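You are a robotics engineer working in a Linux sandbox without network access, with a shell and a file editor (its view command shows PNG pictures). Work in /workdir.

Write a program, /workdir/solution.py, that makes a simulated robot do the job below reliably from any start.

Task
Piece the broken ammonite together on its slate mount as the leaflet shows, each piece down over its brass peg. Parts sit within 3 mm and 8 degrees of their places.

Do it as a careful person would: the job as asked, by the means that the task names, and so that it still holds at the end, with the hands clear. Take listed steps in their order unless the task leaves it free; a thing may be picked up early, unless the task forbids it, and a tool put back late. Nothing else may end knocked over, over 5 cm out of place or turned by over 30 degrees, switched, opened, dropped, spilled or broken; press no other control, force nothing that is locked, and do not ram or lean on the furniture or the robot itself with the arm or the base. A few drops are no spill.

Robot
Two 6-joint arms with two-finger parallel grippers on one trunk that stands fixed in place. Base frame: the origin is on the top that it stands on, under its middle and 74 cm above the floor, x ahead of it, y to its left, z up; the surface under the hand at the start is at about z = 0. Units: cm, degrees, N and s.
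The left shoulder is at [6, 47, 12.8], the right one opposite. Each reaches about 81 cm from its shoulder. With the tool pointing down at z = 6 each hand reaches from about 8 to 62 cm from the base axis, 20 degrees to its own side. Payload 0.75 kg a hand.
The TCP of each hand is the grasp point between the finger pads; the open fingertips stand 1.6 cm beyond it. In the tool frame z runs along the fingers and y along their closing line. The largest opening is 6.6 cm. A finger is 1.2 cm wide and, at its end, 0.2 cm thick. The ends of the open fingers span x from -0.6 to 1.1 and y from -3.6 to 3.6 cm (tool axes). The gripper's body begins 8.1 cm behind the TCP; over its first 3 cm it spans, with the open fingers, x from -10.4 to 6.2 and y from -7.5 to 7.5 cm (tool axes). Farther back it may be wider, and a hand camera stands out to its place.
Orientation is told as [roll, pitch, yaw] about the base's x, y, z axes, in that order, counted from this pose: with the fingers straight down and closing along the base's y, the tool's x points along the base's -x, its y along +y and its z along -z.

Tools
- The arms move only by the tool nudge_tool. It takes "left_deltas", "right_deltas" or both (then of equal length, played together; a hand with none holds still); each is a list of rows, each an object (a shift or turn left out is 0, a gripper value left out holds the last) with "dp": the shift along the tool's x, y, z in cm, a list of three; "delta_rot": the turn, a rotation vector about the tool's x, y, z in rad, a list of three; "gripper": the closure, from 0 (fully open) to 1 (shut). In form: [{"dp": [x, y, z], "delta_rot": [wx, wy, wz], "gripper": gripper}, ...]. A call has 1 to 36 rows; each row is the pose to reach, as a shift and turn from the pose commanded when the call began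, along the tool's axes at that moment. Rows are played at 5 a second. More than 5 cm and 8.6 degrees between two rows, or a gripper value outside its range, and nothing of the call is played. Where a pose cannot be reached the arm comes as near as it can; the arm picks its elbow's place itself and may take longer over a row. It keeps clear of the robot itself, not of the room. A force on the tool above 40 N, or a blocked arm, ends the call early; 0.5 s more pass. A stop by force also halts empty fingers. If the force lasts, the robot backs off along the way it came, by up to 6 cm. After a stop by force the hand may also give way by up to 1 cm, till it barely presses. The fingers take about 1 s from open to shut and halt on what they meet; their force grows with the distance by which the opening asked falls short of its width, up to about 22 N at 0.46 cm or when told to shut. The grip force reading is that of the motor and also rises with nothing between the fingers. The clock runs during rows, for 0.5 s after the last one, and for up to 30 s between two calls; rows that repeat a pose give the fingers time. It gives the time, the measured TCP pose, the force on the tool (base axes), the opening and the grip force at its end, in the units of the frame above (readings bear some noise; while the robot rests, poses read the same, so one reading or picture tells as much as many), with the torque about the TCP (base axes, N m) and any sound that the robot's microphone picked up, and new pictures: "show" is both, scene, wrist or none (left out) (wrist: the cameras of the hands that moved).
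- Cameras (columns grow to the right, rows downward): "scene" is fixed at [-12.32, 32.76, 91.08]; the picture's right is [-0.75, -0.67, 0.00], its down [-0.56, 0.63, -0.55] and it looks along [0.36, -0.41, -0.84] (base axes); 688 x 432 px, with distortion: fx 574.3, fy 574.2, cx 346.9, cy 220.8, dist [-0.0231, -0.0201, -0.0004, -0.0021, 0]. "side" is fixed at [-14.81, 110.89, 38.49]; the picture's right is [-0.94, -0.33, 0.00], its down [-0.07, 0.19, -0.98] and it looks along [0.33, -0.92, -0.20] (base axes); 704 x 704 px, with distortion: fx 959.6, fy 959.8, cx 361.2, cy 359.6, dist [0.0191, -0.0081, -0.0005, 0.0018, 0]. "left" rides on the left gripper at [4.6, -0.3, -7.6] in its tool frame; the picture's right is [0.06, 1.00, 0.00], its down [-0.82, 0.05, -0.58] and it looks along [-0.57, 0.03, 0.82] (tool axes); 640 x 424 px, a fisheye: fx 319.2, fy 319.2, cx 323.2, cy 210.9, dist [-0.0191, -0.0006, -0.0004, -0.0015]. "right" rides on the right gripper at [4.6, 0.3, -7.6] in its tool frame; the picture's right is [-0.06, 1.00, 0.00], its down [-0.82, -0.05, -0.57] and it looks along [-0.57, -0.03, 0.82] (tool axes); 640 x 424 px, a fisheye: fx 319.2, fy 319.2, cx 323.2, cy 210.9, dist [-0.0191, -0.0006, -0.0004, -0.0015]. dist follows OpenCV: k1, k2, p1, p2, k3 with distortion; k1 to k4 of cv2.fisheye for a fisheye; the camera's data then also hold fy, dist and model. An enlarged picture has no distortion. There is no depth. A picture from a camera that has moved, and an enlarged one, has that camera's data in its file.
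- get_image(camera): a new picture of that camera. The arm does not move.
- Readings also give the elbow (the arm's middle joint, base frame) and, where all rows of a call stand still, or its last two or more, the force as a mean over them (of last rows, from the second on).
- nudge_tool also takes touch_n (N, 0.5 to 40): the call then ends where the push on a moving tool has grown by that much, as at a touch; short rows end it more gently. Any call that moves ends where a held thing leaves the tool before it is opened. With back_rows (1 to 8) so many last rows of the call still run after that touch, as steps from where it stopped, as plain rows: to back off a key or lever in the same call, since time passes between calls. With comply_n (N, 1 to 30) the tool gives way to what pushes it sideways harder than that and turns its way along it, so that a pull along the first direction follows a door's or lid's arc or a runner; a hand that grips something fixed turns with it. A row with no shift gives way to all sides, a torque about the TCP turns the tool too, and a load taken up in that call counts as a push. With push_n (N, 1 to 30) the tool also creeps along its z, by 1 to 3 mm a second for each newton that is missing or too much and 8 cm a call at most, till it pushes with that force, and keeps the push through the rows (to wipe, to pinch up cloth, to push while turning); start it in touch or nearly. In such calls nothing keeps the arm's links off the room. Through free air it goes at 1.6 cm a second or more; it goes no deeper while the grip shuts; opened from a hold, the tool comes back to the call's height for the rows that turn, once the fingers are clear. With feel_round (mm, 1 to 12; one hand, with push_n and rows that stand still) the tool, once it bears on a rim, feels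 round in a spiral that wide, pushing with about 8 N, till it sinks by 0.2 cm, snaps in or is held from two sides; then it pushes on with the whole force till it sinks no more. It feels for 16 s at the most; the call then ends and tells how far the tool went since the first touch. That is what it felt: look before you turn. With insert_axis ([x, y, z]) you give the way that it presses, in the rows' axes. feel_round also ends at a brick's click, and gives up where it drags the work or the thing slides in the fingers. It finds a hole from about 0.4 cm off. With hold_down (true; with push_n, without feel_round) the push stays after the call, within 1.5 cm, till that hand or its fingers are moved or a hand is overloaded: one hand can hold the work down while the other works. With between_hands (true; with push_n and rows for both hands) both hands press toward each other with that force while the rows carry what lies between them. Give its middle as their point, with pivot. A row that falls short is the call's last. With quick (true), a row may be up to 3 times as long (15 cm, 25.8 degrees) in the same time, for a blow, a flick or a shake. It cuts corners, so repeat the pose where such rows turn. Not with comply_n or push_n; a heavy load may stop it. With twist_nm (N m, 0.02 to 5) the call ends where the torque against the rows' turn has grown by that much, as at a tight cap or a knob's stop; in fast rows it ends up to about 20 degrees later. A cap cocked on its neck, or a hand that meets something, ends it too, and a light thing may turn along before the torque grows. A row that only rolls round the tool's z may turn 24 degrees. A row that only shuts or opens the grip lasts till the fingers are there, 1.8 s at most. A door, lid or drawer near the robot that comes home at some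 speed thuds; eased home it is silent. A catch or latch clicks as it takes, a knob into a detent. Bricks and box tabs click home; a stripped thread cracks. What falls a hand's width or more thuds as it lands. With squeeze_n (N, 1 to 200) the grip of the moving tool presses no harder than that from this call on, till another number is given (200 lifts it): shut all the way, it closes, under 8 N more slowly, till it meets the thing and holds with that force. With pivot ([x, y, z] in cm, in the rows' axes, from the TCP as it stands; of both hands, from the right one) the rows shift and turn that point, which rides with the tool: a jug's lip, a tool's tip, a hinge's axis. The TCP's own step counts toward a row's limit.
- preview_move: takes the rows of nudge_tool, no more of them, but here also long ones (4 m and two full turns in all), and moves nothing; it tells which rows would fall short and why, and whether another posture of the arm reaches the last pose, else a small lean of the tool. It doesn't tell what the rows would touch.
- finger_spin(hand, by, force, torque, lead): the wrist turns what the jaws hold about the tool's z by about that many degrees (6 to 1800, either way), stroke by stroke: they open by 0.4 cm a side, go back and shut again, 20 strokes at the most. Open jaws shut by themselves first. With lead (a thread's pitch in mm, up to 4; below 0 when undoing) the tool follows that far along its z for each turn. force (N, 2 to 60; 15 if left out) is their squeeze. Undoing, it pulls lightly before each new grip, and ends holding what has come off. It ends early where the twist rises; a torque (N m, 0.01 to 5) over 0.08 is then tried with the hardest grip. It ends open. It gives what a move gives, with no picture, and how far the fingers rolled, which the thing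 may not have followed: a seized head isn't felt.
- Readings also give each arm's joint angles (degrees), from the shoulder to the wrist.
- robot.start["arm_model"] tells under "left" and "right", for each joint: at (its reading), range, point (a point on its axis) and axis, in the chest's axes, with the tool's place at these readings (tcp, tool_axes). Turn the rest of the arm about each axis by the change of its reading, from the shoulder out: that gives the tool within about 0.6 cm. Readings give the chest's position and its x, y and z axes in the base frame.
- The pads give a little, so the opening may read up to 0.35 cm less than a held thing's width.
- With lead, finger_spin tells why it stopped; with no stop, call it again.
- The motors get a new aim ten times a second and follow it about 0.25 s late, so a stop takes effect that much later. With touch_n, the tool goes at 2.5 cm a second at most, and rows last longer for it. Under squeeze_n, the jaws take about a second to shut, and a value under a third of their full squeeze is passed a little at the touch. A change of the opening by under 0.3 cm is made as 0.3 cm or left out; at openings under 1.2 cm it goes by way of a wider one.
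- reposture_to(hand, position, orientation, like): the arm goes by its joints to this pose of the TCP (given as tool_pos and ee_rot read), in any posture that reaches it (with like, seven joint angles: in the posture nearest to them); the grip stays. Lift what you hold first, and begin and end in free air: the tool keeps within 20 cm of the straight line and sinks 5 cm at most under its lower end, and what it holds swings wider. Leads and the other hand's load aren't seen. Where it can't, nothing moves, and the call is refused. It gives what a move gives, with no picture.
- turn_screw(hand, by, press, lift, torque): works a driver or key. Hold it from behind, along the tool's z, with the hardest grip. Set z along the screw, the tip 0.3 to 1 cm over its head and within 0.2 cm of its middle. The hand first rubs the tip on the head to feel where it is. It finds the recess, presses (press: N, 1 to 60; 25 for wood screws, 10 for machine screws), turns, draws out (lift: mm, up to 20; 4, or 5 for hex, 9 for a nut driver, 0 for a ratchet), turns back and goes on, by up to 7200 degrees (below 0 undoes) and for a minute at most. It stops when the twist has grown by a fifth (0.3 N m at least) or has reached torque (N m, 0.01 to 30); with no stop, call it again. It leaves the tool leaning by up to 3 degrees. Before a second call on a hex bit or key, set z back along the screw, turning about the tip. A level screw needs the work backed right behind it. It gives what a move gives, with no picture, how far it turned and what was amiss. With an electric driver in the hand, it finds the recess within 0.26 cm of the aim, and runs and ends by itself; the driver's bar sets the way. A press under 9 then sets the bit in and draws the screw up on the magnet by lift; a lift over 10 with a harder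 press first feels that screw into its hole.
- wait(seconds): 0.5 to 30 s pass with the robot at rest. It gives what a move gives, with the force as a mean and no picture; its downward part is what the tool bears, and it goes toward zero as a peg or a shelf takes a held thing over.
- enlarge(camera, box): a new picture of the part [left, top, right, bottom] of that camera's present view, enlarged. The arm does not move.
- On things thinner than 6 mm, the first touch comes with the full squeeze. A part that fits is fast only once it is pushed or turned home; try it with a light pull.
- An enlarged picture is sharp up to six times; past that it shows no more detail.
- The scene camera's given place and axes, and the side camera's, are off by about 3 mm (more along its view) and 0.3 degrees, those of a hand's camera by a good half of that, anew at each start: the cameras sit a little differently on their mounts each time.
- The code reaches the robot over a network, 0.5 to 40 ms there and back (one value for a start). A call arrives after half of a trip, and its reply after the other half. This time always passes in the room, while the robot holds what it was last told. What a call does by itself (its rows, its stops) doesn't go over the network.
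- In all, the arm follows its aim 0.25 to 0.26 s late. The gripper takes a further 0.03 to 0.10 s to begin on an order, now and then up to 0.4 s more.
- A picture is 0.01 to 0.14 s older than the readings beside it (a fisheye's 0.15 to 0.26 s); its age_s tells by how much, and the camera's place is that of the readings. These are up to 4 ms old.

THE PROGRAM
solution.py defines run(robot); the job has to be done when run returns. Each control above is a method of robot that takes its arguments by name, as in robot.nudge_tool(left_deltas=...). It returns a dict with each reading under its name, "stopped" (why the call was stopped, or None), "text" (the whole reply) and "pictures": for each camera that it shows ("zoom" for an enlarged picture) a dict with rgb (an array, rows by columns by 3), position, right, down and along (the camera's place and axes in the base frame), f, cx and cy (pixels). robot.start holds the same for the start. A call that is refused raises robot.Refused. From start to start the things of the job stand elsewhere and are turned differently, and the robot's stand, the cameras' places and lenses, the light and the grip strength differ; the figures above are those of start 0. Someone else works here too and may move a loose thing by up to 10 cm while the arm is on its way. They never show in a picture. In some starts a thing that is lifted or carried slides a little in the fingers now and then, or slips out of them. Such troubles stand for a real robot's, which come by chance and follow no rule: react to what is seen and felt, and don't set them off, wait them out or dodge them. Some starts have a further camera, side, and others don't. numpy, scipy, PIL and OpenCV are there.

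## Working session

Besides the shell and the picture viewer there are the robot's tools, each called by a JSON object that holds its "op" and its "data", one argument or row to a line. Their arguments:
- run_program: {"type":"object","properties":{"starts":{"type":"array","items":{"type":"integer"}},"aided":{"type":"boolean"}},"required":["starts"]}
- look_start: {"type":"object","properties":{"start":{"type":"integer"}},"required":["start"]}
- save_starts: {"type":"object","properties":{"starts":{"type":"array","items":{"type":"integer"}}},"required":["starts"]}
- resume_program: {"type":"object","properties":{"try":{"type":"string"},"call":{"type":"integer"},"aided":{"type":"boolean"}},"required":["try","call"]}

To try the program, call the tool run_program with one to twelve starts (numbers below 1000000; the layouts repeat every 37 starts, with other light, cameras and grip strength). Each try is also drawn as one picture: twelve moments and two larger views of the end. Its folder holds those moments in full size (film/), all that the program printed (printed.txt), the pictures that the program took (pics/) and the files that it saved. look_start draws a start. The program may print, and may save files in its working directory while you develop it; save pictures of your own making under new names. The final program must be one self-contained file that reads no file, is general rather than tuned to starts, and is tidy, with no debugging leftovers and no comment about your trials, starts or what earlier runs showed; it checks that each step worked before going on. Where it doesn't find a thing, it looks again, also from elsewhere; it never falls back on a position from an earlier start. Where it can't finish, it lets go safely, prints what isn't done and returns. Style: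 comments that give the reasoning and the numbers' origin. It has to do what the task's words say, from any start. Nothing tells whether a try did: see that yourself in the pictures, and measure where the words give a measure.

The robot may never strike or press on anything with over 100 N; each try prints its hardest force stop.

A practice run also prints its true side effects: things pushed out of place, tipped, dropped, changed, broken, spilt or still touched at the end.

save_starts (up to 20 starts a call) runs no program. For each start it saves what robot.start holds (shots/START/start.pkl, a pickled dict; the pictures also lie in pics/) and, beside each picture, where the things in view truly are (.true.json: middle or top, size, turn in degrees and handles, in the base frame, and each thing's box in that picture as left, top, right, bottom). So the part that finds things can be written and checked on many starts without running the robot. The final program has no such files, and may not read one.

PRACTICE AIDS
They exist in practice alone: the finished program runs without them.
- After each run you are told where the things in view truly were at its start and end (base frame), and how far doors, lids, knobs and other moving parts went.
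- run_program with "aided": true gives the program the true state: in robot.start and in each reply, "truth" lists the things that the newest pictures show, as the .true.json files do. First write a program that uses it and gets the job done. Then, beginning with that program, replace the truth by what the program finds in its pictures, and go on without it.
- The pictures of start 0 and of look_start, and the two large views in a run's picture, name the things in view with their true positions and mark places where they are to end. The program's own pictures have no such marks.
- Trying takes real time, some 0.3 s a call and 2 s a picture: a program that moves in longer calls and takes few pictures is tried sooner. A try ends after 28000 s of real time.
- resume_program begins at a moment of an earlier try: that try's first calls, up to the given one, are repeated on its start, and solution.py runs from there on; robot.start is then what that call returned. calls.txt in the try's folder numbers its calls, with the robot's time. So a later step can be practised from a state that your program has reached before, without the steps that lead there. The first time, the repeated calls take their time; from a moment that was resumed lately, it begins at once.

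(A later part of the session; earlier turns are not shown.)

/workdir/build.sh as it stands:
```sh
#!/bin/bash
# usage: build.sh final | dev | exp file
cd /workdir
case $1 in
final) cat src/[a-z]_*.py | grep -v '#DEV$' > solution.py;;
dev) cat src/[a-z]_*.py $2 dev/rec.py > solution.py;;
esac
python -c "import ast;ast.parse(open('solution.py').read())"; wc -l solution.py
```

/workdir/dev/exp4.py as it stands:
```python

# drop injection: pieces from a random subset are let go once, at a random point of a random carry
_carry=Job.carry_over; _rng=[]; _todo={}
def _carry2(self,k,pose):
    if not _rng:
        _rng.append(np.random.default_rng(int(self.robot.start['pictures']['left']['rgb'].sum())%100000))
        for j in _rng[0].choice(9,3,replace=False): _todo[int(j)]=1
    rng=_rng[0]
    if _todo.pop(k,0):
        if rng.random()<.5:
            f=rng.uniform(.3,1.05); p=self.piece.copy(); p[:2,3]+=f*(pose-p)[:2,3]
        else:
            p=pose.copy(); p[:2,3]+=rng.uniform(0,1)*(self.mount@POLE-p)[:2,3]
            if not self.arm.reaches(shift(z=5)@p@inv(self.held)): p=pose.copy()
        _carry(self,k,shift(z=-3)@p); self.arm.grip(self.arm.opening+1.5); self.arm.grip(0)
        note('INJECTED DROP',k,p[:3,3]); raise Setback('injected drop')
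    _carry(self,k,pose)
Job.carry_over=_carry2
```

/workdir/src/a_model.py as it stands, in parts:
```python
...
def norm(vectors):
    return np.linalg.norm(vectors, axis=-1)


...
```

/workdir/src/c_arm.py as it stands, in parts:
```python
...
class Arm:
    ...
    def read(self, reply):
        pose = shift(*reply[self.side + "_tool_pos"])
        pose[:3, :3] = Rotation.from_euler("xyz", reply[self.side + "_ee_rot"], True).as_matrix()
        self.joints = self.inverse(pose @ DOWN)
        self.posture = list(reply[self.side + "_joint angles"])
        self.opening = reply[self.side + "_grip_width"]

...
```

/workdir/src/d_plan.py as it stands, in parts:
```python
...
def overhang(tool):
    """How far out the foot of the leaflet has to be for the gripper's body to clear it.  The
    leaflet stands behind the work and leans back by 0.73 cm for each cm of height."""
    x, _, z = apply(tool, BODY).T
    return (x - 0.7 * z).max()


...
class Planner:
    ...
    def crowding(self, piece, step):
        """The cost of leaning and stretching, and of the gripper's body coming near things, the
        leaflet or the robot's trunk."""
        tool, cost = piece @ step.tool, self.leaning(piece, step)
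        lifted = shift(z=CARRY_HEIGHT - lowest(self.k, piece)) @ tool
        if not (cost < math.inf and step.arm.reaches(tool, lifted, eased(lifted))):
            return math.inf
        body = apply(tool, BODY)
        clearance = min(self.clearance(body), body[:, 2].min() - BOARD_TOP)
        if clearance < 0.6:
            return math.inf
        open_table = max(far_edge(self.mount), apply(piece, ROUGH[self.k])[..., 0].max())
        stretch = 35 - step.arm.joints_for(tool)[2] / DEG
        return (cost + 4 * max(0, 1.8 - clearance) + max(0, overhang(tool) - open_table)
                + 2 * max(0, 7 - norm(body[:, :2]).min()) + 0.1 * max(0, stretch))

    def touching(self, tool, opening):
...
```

```bash
cd /workdir && cat dev/t12.py | head -40; cd dev; (time python t12.py 0 37) > /tmp/t12_before.txt 2>&1; cd ..; python - <<'E'
p='src/d_plan.py'; s=open(p).read()
a='''        return (cost + 4 * max(0, 1.8 - clearance) + max(0, overhang(tool) - open_table)
                + 2 * max(0, 7 - norm(body[:, :2]).min()) + 0.1 * max(0, stretch))
'''
b='''        links = np.linspace(step.arm.shoulder, body[-4:].mean(0), 30)
        to_trunk = norm(np.r_[body, links][:, :2]).min()
        return (cost + 4 * max(0, 1.8 - clearance) + max(0, overhang(tool) - open_table)
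                + 2 * max(0, 7 - to_trunk) + 0.1 * max(0, stretch))
'''
assert a in s
s=s.replace(a,b)
a='''        """The cost of leaning and stretching, and of the gripper's body coming near things, the
        leaflet or the robot's trunk."""'''
assert a in s
s=s.replace(a,'''        """The cost of leaning and stretching, of the gripper's body coming near things or the
        leaflet, and of any part of the arm coming near the robot's trunk."""''')
open(p,'w').write(s)
E
cd dev; (time python t12.py 0 37) > /tmp/t12_after.txt 2>&1; wc -l /tmp/t12_*; tail -6 /tmp/t12_after.txt | cut -c1-250
```

```text
from lib import *
rng=np.random.default_rng(1); tumble=len(sys.argv)>3
for i in range(int(sys.argv[1]),int(sys.argv[2])):
    arms=fakearms(i); M,loose,T=tworld(i); M[2,3]=SLATE_TOP; o=[]; t=time.time(); seated=set()
    for k in range(9):
        if k not in loose: o.append('?'); seated.add(k); continue
        s=''
        if tumble:
            r=rng.integers(1,4); s='%d:'%r; z=lowest(k,loose[k]); P=loose[k]@turn(x=r*90*DEG)@FLAT@inv(MIDDLE[k]); loose[k]=shift(z=z-lowest(k,P))@P
        for n in range(5):
            pl=Planner(M,seated,loose,k)
            try: st=pl.plan(arms,[])
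            except Setback as e: s+='XXX'; break
            s+=st.arm.side[0]+'%d/%d(%d)'%(round(lean_of(loose[k]@st.tool)/DEG),round(lean_of((M if st.place is None else st.place)@st.tool)/DEG),pl.cost)
            if st.place is None: break
            loose[k]=levelled(st.place,SLATE_TOP) if tilt_of(st.place)<.8 else st.place; s+='>'
        o.append(s); seated.add(k); del loose[k]
    print(i,*o,round(time.time()-t),flush=True)
  41 /tmp/t12_after.txt
  41 /tmp/t12_before.txt
  82 total
35 l0/0(0) l0/0(0) r24/24(2) l0/0(0) r0/0(4)>l0/0(0) r0/0(4)>l0/0(0) l0/0(0) l0/0(0) r0/0(0) 5
36 l0/0(0) l6/6(0) r0/0(0) l0/0(4)>r0/0(0) r0/0(0) r6/6(0) l0/0(0) l0/0(0) r0/0(0) 4

real	3m5.418s
user	3m2.428s
sys	0m0.259s
```

```bash
cd /workdir && diff <(head -37 /tmp/t12_before.txt | sed 's/ [0-9]*$//') <(head -37 /tmp/t12_after.txt | sed 's/ [0-9]*$//'); grep -c XXX /tmp/t12_after.txt; ./build.sh dev dev/exp4.py
```

```text
0
1679 solution.py
```

{"op": "run_program", "data": {
  "starts": [196,197,198,199,200,201,202,203],
  "aided": true
}}

```text
start 196: the program ran to its end; ended at 1310 s after 553 calls; force stops 0; side effects: none; picture: runs/028_start196/film.png
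truly, at the start (base frame, cm): slate mount middle [32.5, -1.0, 1.8], turned -90.0 degrees; ammonite piece middle [42.7, -34.4, 2.8], turned -47.0 degrees; ammonite piece middle [40.9, 31.4, 2.7], turned -17.0 degrees; ammonite piece middle [26.5, 22.6, 2.5], turned -111.0 degrees; ammonite piece middle [14.3, -17.0, 1.6], turned -6.0 degrees; ammonite piece middle [27.8, -19.7, 2.2], turned -151.0 degrees; ammonite piece middle [44.7, 21.2, 2.1], turned 27.0 degrees; ammonite piece middle [25.7, -34.7, 2.0], turned -30.0 degrees; ammonite piece middle [32.8, 33.6, 1.9], turned -93.0 degrees; ammonite piece middle [33.7, 16.3, 1.8], turned 167.0 degrees; ammonite leaflet middle [60.9, 3.0, 13.3], turned -86.0 degrees; fossil board middle [33.5, -28.5, 0.4], turned -90.0 degrees; fossil board middle [33.9, 26.6, 0.4], turned -91.0 degrees
truly, at the end (base frame, cm): slate mount middle [32.5, -1.0, 1.8], turned -90.0 degrees; ammonite piece middle [26.7, -5.4, 3.6], turned 128.0 degrees; ammonite piece middle [25.7, 2.4, 3.5], turned 77.0 degrees; ammonite piece middle [30.7, 7.4, 3.3], turned 25.0 degrees; ammonite piece middle [36.9, 6.7, 3.2], turned -29.0 degrees; ammonite piece middle [40.0, 1.8, 3.0], turned -79.0 degrees; ammonite piece middle [38.1, -2.9, 2.9], turned -132.0 degrees; ammonite piece middle [33.7, -4.3, 2.8], turned 176.0 degrees; ammonite piece middle [30.3, -2.0, 2.7], turned 124.0 degrees; ammonite piece middle [30.0, 1.8, 2.6], turned 71.0 degrees; duster middle [29.7, -54.6, 2.3], its own corners [[35.3, -53.7, 0.1], [30.0, -63.4, 0.8], [25.6, -63.2, 0.1], [31.3, -43.8, 0.9]], 19% lying open; fossil board middle [33.5, -28.5, 0.4], turned -90.0 degrees; fossil board middle [34.8, 28.6, 0.4], turned -95.0 degrees
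piece 5: injected drop
piece 7: injected drop
piece 8: injected drop
piece 8: the right arm stopped: stopped in row 4 (right hand): the held thing left the tool; the commanded pose is now the measured one
All nine pieces sit on their pegs.
calls 554 pics 159 cpu 188

start 197: the program ran to its end; ended at 1275 s after 551 calls; force stops 0; side effects: none; picture: runs/028_start197/film.png
truly, at the start (base frame, cm): slate mount middle [34.2, -11.4, 1.8], turned -89.0 degrees; ammonite piece middle [42.1, -41.6, 2.8], turned 20.0 degrees; ammonite piece middle [45.3, 23.5, 2.7], turned 123.0 degrees; ammonite piece middle [31.7, 7.4, 2.5], turned 8.0 degrees; ammonite piece middle [20.8, -32.0, 2.4], turned -51.0 degrees; ammonite piece middle [39.6, -31.3, 2.2], turned 29.0 degrees; ammonite piece middle [41.8, 9.1, 2.1], turned 133.0 degrees; ammonite piece middle [25.7, -44.7, 2.0], turned -30.0 degrees; ammonite piece middle [29.0, 20.2, 1.9], turned 176.0 degrees; ammonite piece middle [36.1, 16.4, 1.8], turned 155.0 degrees; fossil board middle [33.5, 16.5, 0.4], turned -90.0 degrees; ammonite leaflet middle [60.1, -7.9, 13.3], turned -95.0 degrees; fossil board middle [33.5, -38.5, 0.4], turned -90.0 degrees
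truly, at the end (base frame, cm): slate mount middle [34.2, -11.4, 1.8], turned -89.0 degrees; ammonite piece middle [28.4, -15.9, 3.6], turned 129.0 degrees; ammonite piece middle [27.2, -8.1, 3.5], turned 77.0 degrees; ammonite piece middle [32.1, -3.0, 3.3], turned 25.0 degrees; ammonite piece middle [38.4, -3.6, 3.2], turned -26.0 degrees; ammonite piece middle [41.5, -8.3, 3.0], turned -79.0 degrees; ammonite piece middle [39.8, -13.3, 2.9], turned -130.0 degrees; ammonite piece middle [35.4, -14.7, 2.8], turned 178.0 degrees; ammonite piece middle [32.0, -12.5, 2.7], turned 125.0 degrees; ammonite piece middle [31.6, -8.8, 2.6], turned 72.0 degrees; fossil board middle [33.5, -38.5, 0.4], turned -90.0 degrees; duster middle [29.7, -64.6, 2.3], its own corners [[35.3, -63.7, 0.1], [30.0, -73.4, 0.8], [25.6, -73.2, 0.1], [31.3, -53.8, 0.9]], 19% lying open; fossil board middle [33.5, 16.4, 0.4], turned -90.0 degrees
piece 1: the left arm stopped: stopped in row 15 (left hand): the held thing left the tool; the commanded pose is now the measured one
piece 2: injected drop
piece 2: the fingers did not get down beside it
piece 6: the right arm stopped: stopped in row 16 (right hand): the held thing left the tool; the commanded pose is now the measured one
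piece 6: the right arm stopped: stopped in row 6 (right hand): the held thing left the tool; the commanded pose is now the measured one
piece 8: injected drop
All nine pieces sit on their pegs.
calls 552 pics 168 cpu 168

start 198: the program ran to its end; ended at 1187 s after 526 calls; force stops 0; side effects: none; picture: runs/028_start198/film.png
truly, at the start (base frame, cm): slate mount middle [31.9, -5.6, 1.8], turned 4.0 degrees; ammonite piece middle [48.1, -39.3, 2.5], turned 85.0 degrees; ammonite piece middle [39.7, 26.4, 2.7], turned 8.0 degrees; ammonite piece middle [26.1, 18.3, 2.5], turned -112.0 degrees; ammonite piece middle [26.4, -25.6, 2.4], turned 160.0 degrees; ammonite piece middle [34.5, -35.1, 2.2], turned 80.0 degrees; ammonite piece middle [44.9, 16.0, 2.1], turned 96.0 degrees; ammonite piece middle [25.8, -39.7, 2.0], turned -30.0 degrees; ammonite piece middle [27.1, 28.6, 1.9], turned 158.0 degrees; ammonite piece middle [34.4, 17.2, 1.8], turned -77.0 degrees; fossil board middle [33.6, 22.2, 0.4], turned -92.0 degrees; ammonite leaflet middle [59.9, 0.4, 13.3], turned -95.0 degrees; fossil board middle [33.5, -33.5, 0.4], turned -90.0 degrees
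truly, at the end (base frame, cm): slate mount middle [31.9, -5.6, 1.8], turned 4.0 degrees; ammonite piece middle [36.7, -11.1, 3.6], turned -138.0 degrees; ammonite piece middle [28.9, -12.6, 3.5], turned 170.0 degrees; ammonite piece middle [23.6, -8.1, 3.3], turned 118.0 degrees; ammonite piece middle [24.0, -1.6, 3.2], turned 66.0 degrees; ammonite piece middle [28.7, 1.7, 3.0], turned 14.0 degrees; ammonite piece middle [33.5, 0.1, 2.9], turned -39.0 degrees; ammonite piece middle [35.2, -4.1, 2.8], turned -90.0 degrees; ammonite piece middle [33.1, -7.8, 2.7], turned -142.0 degrees; ammonite piece middle [29.3, -8.2, 2.6], turned 167.0 degrees; duster middle [29.7, -59.6, 2.3], its own corners [[35.3, -58.7, 0.1], [30.1, -68.4, 0.8], [25.6, -68.2, 0.1], [31.3, -48.8, 0.9]], 19% lying open; fossil board middle [33.4, -33.5, 0.4], turned -90.0 degrees; fossil board middle [33.6, 22.3, 0.4], turned -92.0 degrees
piece 3: injected drop
piece 3: the fingers did not get down beside it
piece 6: injected drop
piece 6: it has slid too far in the fingers
piece 8: injected drop
All nine pieces sit on their pegs.
calls 527 pics 154 cpu 112

start 199: the program ran to its end; ended at 899 s after 419 calls; force stops 0; side effects: none; picture: runs/028_start199/film.png
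truly, at the start (base frame, cm): slate mount middle [28.0, -6.2, 1.8], turned -90.0 degrees; ammonite piece middle [46.2, -39.1, 2.8], turned 6.0 degrees; ammonite piece middle [44.8, 26.8, 2.7], turned 11.0 degrees; ammonite piece middle [26.6, 16.6, 2.5], turned -69.0 degrees; ammonite piece middle [22.7, -27.5, 2.4], turned 17.0 degrees; ammonite piece middle [43.3, -27.1, 2.2], turned -31.0 degrees; ammonite piece middle [39.9, 14.7, 2.1], turned 98.0 degrees; ammonite piece middle [25.8, -40.9, 2.0], turned -26.0 degrees; ammonite piece middle [28.3, 26.0, 1.9], turned 108.0 degrees; ammonite piece middle [34.4, 16.6, 1.8], turned -88.0 degrees; fossil board middle [33.8, 23.4, 0.4], turned -91.0 degrees; fossil board middle [33.0, -34.1, 0.4], turned -86.0 degrees; ammonite leaflet middle [61.5, 1.8, 13.3], turned -89.0 degrees
truly, at the end (base frame, cm): slate mount middle [28.0, -6.2, 1.8], turned -90.0 degrees; ammonite piece middle [22.2, -10.7, 3.6], turned 129.0 degrees; ammonite piece middle [21.2, -2.9, 3.5], turned 77.0 degrees; ammonite piece middle [26.1, 2.1, 3.3], turned 24.0 degrees; ammonite piece middle [32.4, 1.5, 3.2], turned -28.0 degrees; ammonite piece middle [35.4, -3.3, 3.0], turned -80.0 degrees; ammonite piece middle [33.5, -8.2, 2.9], turned -131.0 degrees; ammonite piece middle [29.2, -9.6, 2.8], turned 176.0 degrees; ammonite piece middle [25.7, -7.2, 2.7], turned 124.0 degrees; ammonite piece middle [25.5, -3.5, 2.6], turned 73.0 degrees; duster middle [29.7, -59.6, 2.3], its own corners [[35.3, -58.7, 0.1], [30.0, -68.4, 0.8], [25.6, -68.2, 0.1], [31.3, -48.8, 0.9]], 19% lying open; fossil board middle [33.1, -34.2, 0.4], turned -85.0 degrees; fossil board middle [33.8, 23.4, 0.4], turned -91.0 degrees
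piece 2: injected drop
piece 6: injected drop
piece 9: injected drop
All nine pieces sit on their pegs.
calls 420 pics 129 cpu 86

start 200: the program ran to its end; ended at 1106 s after 489 calls; force stops 0; side effects: none; picture: runs/028_start200/film.png
truly, at the start (base frame, cm): slate mount middle [34.0, -4.9, 1.8], turned -4.0 degrees; ammonite piece middle [46.0, -39.7, 2.8], turned -161.0 degrees; ammonite piece middle [44.3, 26.6, 2.7], turned 173.0 degrees; ammonite piece middle [26.1, 17.4, 2.5], turned -110.0 degrees; ammonite piece middle [26.3, -21.1, 1.9], turned -175.0 degrees; ammonite piece middle [42.8, -27.9, 2.2], turned 39.0 degrees; ammonite piece middle [40.5, 16.4, 2.1], turned -95.0 degrees; ammonite piece middle [12.6, -23.3, 1.2], turned -116.0 degrees; ammonite piece middle [26.7, 27.7, 1.9], turned 160.0 degrees; ammonite piece middle [34.5, 16.6, 1.8], turned -75.0 degrees; fossil board middle [33.5, 21.5, 0.4], turned -90.0 degrees; ammonite leaflet middle [61.1, 0.9, 13.3], turned -88.0 degrees; fossil board middle [33.5, -33.5, 0.4], turned -90.0 degrees
truly, at the end (base frame, cm): slate mount middle [34.0, -4.9, 1.8], turned -4.0 degrees; ammonite piece middle [38.0, -11.0, 3.6], turned -145.0 degrees; ammonite piece middle [30.2, -11.5, 3.5], turned 161.0 degrees; ammonite piece middle [25.5, -6.2, 3.3], turned 110.0 degrees; ammonite piece middle [26.6, 0.1, 3.2], turned 58.0 degrees; ammonite piece middle [31.7, 2.7, 3.0], turned 6.0 degrees; ammonite piece middle [36.4, 0.6, 2.9], turned -46.0 degrees; ammonite piece middle [37.4, -4.0, 2.8], turned -96.0 degrees; ammonite piece middle [34.9, -7.2, 2.7], turned -155.0 degrees; ammonite piece middle [31.1, -7.2, 2.6], turned 160.0 degrees; duster middle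 [29.7, -59.6, 2.3], its own corners [[35.3, -58.7, 0.1], [30.0, -68.4, 0.8], [25.6, -68.2, 0.1], [31.3, -48.8, 0.9]], 19% lying open; fossil board middle [33.5, -33.5, 0.4], turned -90.0 degrees; fossil board middle [33.5, 21.5, 0.4], turned -90.0 degrees
piece 5: injected drop
piece 6: injected drop
piece 8: injected drop
piece 9: the right arm stopped: stopped in row 9 (right hand): the held thing left the tool; the commanded pose is now the measured one
All nine pieces sit on their pegs.
calls 490 pics 144 cpu 137

start 201: the program ran to its end; ended at 1050 s after 458 calls; force stops 0; side effects: none; picture: runs/028_start201/film.png
truly, at the start (base frame, cm): slate mount middle [32.1, -6.6, 1.8], turned 6.0 degrees; ammonite piece middle [47.9, -37.4, 2.7], turned -8.0 degrees; ammonite piece middle [36.2, 27.1, 2.7], turned -15.0 degrees; ammonite piece middle [34.4, 19.6, 2.5], turned 3.0 degrees; ammonite piece middle [22.0, -24.2, 2.4], turned -1.0 degrees; ammonite piece middle [34.6, -34.1, 2.2], turned 145.0 degrees; ammonite piece middle [43.7, 18.0, 2.1], turned -170.0 degrees; ammonite piece middle [25.7, -39.7, 2.0], turned -30.0 degrees; ammonite piece middle [26.1, 26.6, 1.9], turned 162.0 degrees; ammonite piece middle [34.8, 11.6, 1.8], turned 162.0 degrees; fossil board middle [33.2, 20.7, 0.4], turned -88.0 degrees; ammonite leaflet middle [62.0, -3.6, 13.3], turned -90.0 degrees; fossil board middle [33.5, -33.5, 0.4], turned -90.0 degrees
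truly, at the end (base frame, cm): slate mount middle [32.1, -6.6, 1.8], turned 6.0 degrees; ammonite piece middle [37.1, -11.9, 3.6], turned -136.0 degrees; ammonite piece middle [29.5, -13.7, 3.5], turned 172.0 degrees; ammonite piece middle [23.9, -9.4, 3.3], turned 120.0 degrees; ammonite piece middle [24.0, -3.0, 3.2], turned 69.0 degrees; ammonite piece middle [28.5, 0.5, 3.0], turned 16.0 degrees; ammonite piece middle [33.5, -0.9, 2.9], turned -37.0 degrees; ammonite piece middle [35.3, -5.1, 2.8], turned -87.0 degrees; ammonite piece middle [33.4, -8.7, 2.7], turned -141.0 degrees; ammonite piece middle [29.6, -9.3, 2.6], turned 167.0 degrees; duster middle [29.7, -59.6, 2.3], its own corners [[35.3, -58.7, 0.1], [30.0, -68.4, 0.8], [25.6, -68.2, 0.1], [31.3, -48.8, 0.9]], 19% lying open; fossil board middle [33.5, -33.5, 0.4], turned -90.0 degrees; fossil board middle [33.2, 20.7, 0.4], turned -88.0 degrees
piece 2: it has slid too far in the fingers
piece 5: injected drop
piece 8: injected drop
piece 9: injected drop
All nine pieces sit on their pegs.
calls 459 pics 149 cpu 122

start 202: the program ran to its end; ended at 1674 s after 622 calls; force stops 0; side effects: none; picture: runs/028_start202/film.png
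truly, at the start (base frame, cm): slate mount middle [31.8, -5.6, 1.8], turned -90.0 degrees; ammonite piece middle [36.2, -39.4, 2.8], turned 131.0 degrees; ammonite piece middle [45.3, 27.2, 2.7], turned -120.0 degrees; ammonite piece middle [26.1, 17.4, 2.5], turned -110.0 degrees; ammonite piece middle [20.1, -28.7, 2.4], turned -172.0 degrees; ammonite piece middle [31.7, -26.4, 2.2], turned 48.0 degrees; ammonite piece middle [42.3, 16.3, 2.1], turned 80.0 degrees; ammonite piece middle [26.1, -38.7, 2.0], turned -179.0 degrees; ammonite piece middle [26.7, 27.7, 1.9], turned 160.0 degrees; ammonite piece middle [34.2, 21.2, 1.8], turned 18.0 degrees; fossil board middle [33.5, 21.5, 0.4], turned -90.0 degrees; ammonite leaflet middle [61.0, -4.1, 13.3], turned -92.0 degrees; fossil board middle [33.2, -34.8, 0.4], turned -86.0 degrees
truly, at the end (base frame, cm): slate mount middle [31.8, -5.7, 1.8], turned -90.0 degrees; ammonite piece middle [26.0, -10.1, 3.6], turned 128.0 degrees; ammonite piece middle [24.9, -2.4, 3.5], turned 76.0 degrees; ammonite piece middle [29.9, 2.8, 3.3], turned 24.0 degrees; ammonite piece middle [36.1, 2.0, 3.2], turned -27.0 degrees; ammonite piece middle [39.1, -2.8, 3.0], turned -80.0 degrees; ammonite piece middle [37.4, -7.6, 2.9], turned -132.0 degrees; ammonite piece middle [33.0, -9.0, 2.8], turned 177.0 degrees; ammonite piece middle [29.5, -6.7, 2.7], turned 123.0 degrees; ammonite piece middle [29.3, -2.9, 2.6], turned 74.0 degrees; duster middle [29.7, -59.6, 2.3], its own corners [[35.3, -58.7, 0.1], [30.1, -68.4, 0.8], [25.6, -68.2, 0.1], [31.3, -48.8, 0.9]], 19% lying open; fossil board middle [33.2, -34.8, 0.4], turned -86.0 degrees; fossil board middle [33.5, 21.5, 0.4], turned -90.0 degrees
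piece 2: injected drop
piece 2: the fingers did not get down beside it
piece 2: the fingers did not get down beside it
piece 2: the fingers did not get down beside it
piece 2: the fingers did not get down beside it
piece 2: the fingers did not get down beside it
piece 2: the fingers did not get down beside it
piece 2: the fingers did not get down beside it
piece 2: the fingers did not get down beside it
piece 2: it is not in the fingers
piece 4: injected drop
piece 6: the right arm stopped: stopped in row 5 (right hand): the held thing left the tool; the commanded pose is now the measured one
piece 7: injected drop
All nine pieces sit on their pegs.
calls 623 pics 200 cpu 377

start 203: the program ran to its end; ended at 934 s after 411 calls; force stops 0; side effects: none; picture: runs/028_start203/film.png
truly, at the start (base frame, cm): slate mount middle [32.5, -1.0, 1.8], turned -90.0 degrees; ammonite piece middle [42.0, -35.3, 2.8], turned 5.0 degrees; ammonite piece middle [39.3, 31.0, 2.7], turned 10.0 degrees; ammonite piece middle [26.1, 22.4, 2.5], turned -110.0 degrees; ammonite piece middle [17.3, -20.8, 1.6], turned -103.0 degrees; ammonite piece middle [35.6, -19.0, 2.2], turned -27.0 degrees; ammonite piece middle [38.3, 17.3, 2.1], turned -122.0 degrees; ammonite piece middle [25.8, -34.7, 2.0], turned -30.0 degrees; ammonite piece middle [26.7, 32.7, 1.9], turned 160.0 degrees; ammonite piece middle [36.3, 24.4, 1.8], turned 171.0 degrees; fossil board middle [33.5, 26.5, 0.4], turned -90.0 degrees; ammonite leaflet middle [61.3, 0.1, 13.3], turned -85.0 degrees; fossil board middle [33.5, -28.5, 0.4], turned -90.0 degrees
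truly, at the end (base frame, cm): slate mount middle [32.5, -1.0, 1.8], turned -90.0 degrees; ammonite piece middle [26.7, -5.4, 3.6], turned 128.0 degrees; ammonite piece middle [25.7, 2.3, 3.5], turned 75.0 degrees; ammonite piece middle [30.6, 7.4, 3.3], turned 24.0 degrees; ammonite piece middle [36.9, 6.8, 3.2], turned -28.0 degrees; ammonite piece middle [39.9, 1.8, 3.0], turned -80.0 degrees; ammonite piece middle [38.1, -2.9, 2.9], turned -132.0 degrees; ammonite piece middle [33.7, -4.4, 2.8], turned 177.0 degrees; ammonite piece middle [30.3, -2.0, 2.7], turned 123.0 degrees; ammonite piece middle [30.0, 1.8, 2.6], turned 73.0 degrees; duster middle [29.7, -54.6, 2.3], its own corners [[35.3, -53.7, 0.1], [30.1, -63.4, 0.8], [25.6, -63.2, 0.1], [31.3, -43.8, 0.9]], 19% lying open; fossil board middle [33.5, -28.5, 0.4], turned -90.0 degrees; fossil board middle [33.5, 26.5, 0.4], turned -90.0 degrees
piece 4: injected drop
piece 5: injected drop
piece 9: the right arm stopped: stopped in row 6 (right hand): the held thing left the tool; the commanded pose is now the measured one
All nine pieces sit on their pegs.
calls 412 pics 129 cpu 133
```

```bash
cd /workdir && ./build.sh final && wc -l solution.py && awk 'length>100' solution.py | wc -l && grep -n -i -E "DEV|truth|open\(|imwrite|\.save\(|exp[0-9]" solution.py | head -20; cat build.sh
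```

```text
1606 solution.py
1606 solution.py
0
312:    to the present one, `spread` the standard deviation of each of its six parts.
797:        Gives the mount's pose and the worst sighting's misfit in standard deviations.
#!/bin/bash
# usage: build.sh final | dev | exp file
cd /workdir
case $1 in
final) cat src/[a-z]_*.py | grep -v '#DEV$' > solution.py;;
dev) cat src/[a-z]_*.py $2 dev/rec.py > solution.py;;
esac
python -c "import ast;ast.parse(open('solution.py').read())"; wc -l solution.py
```

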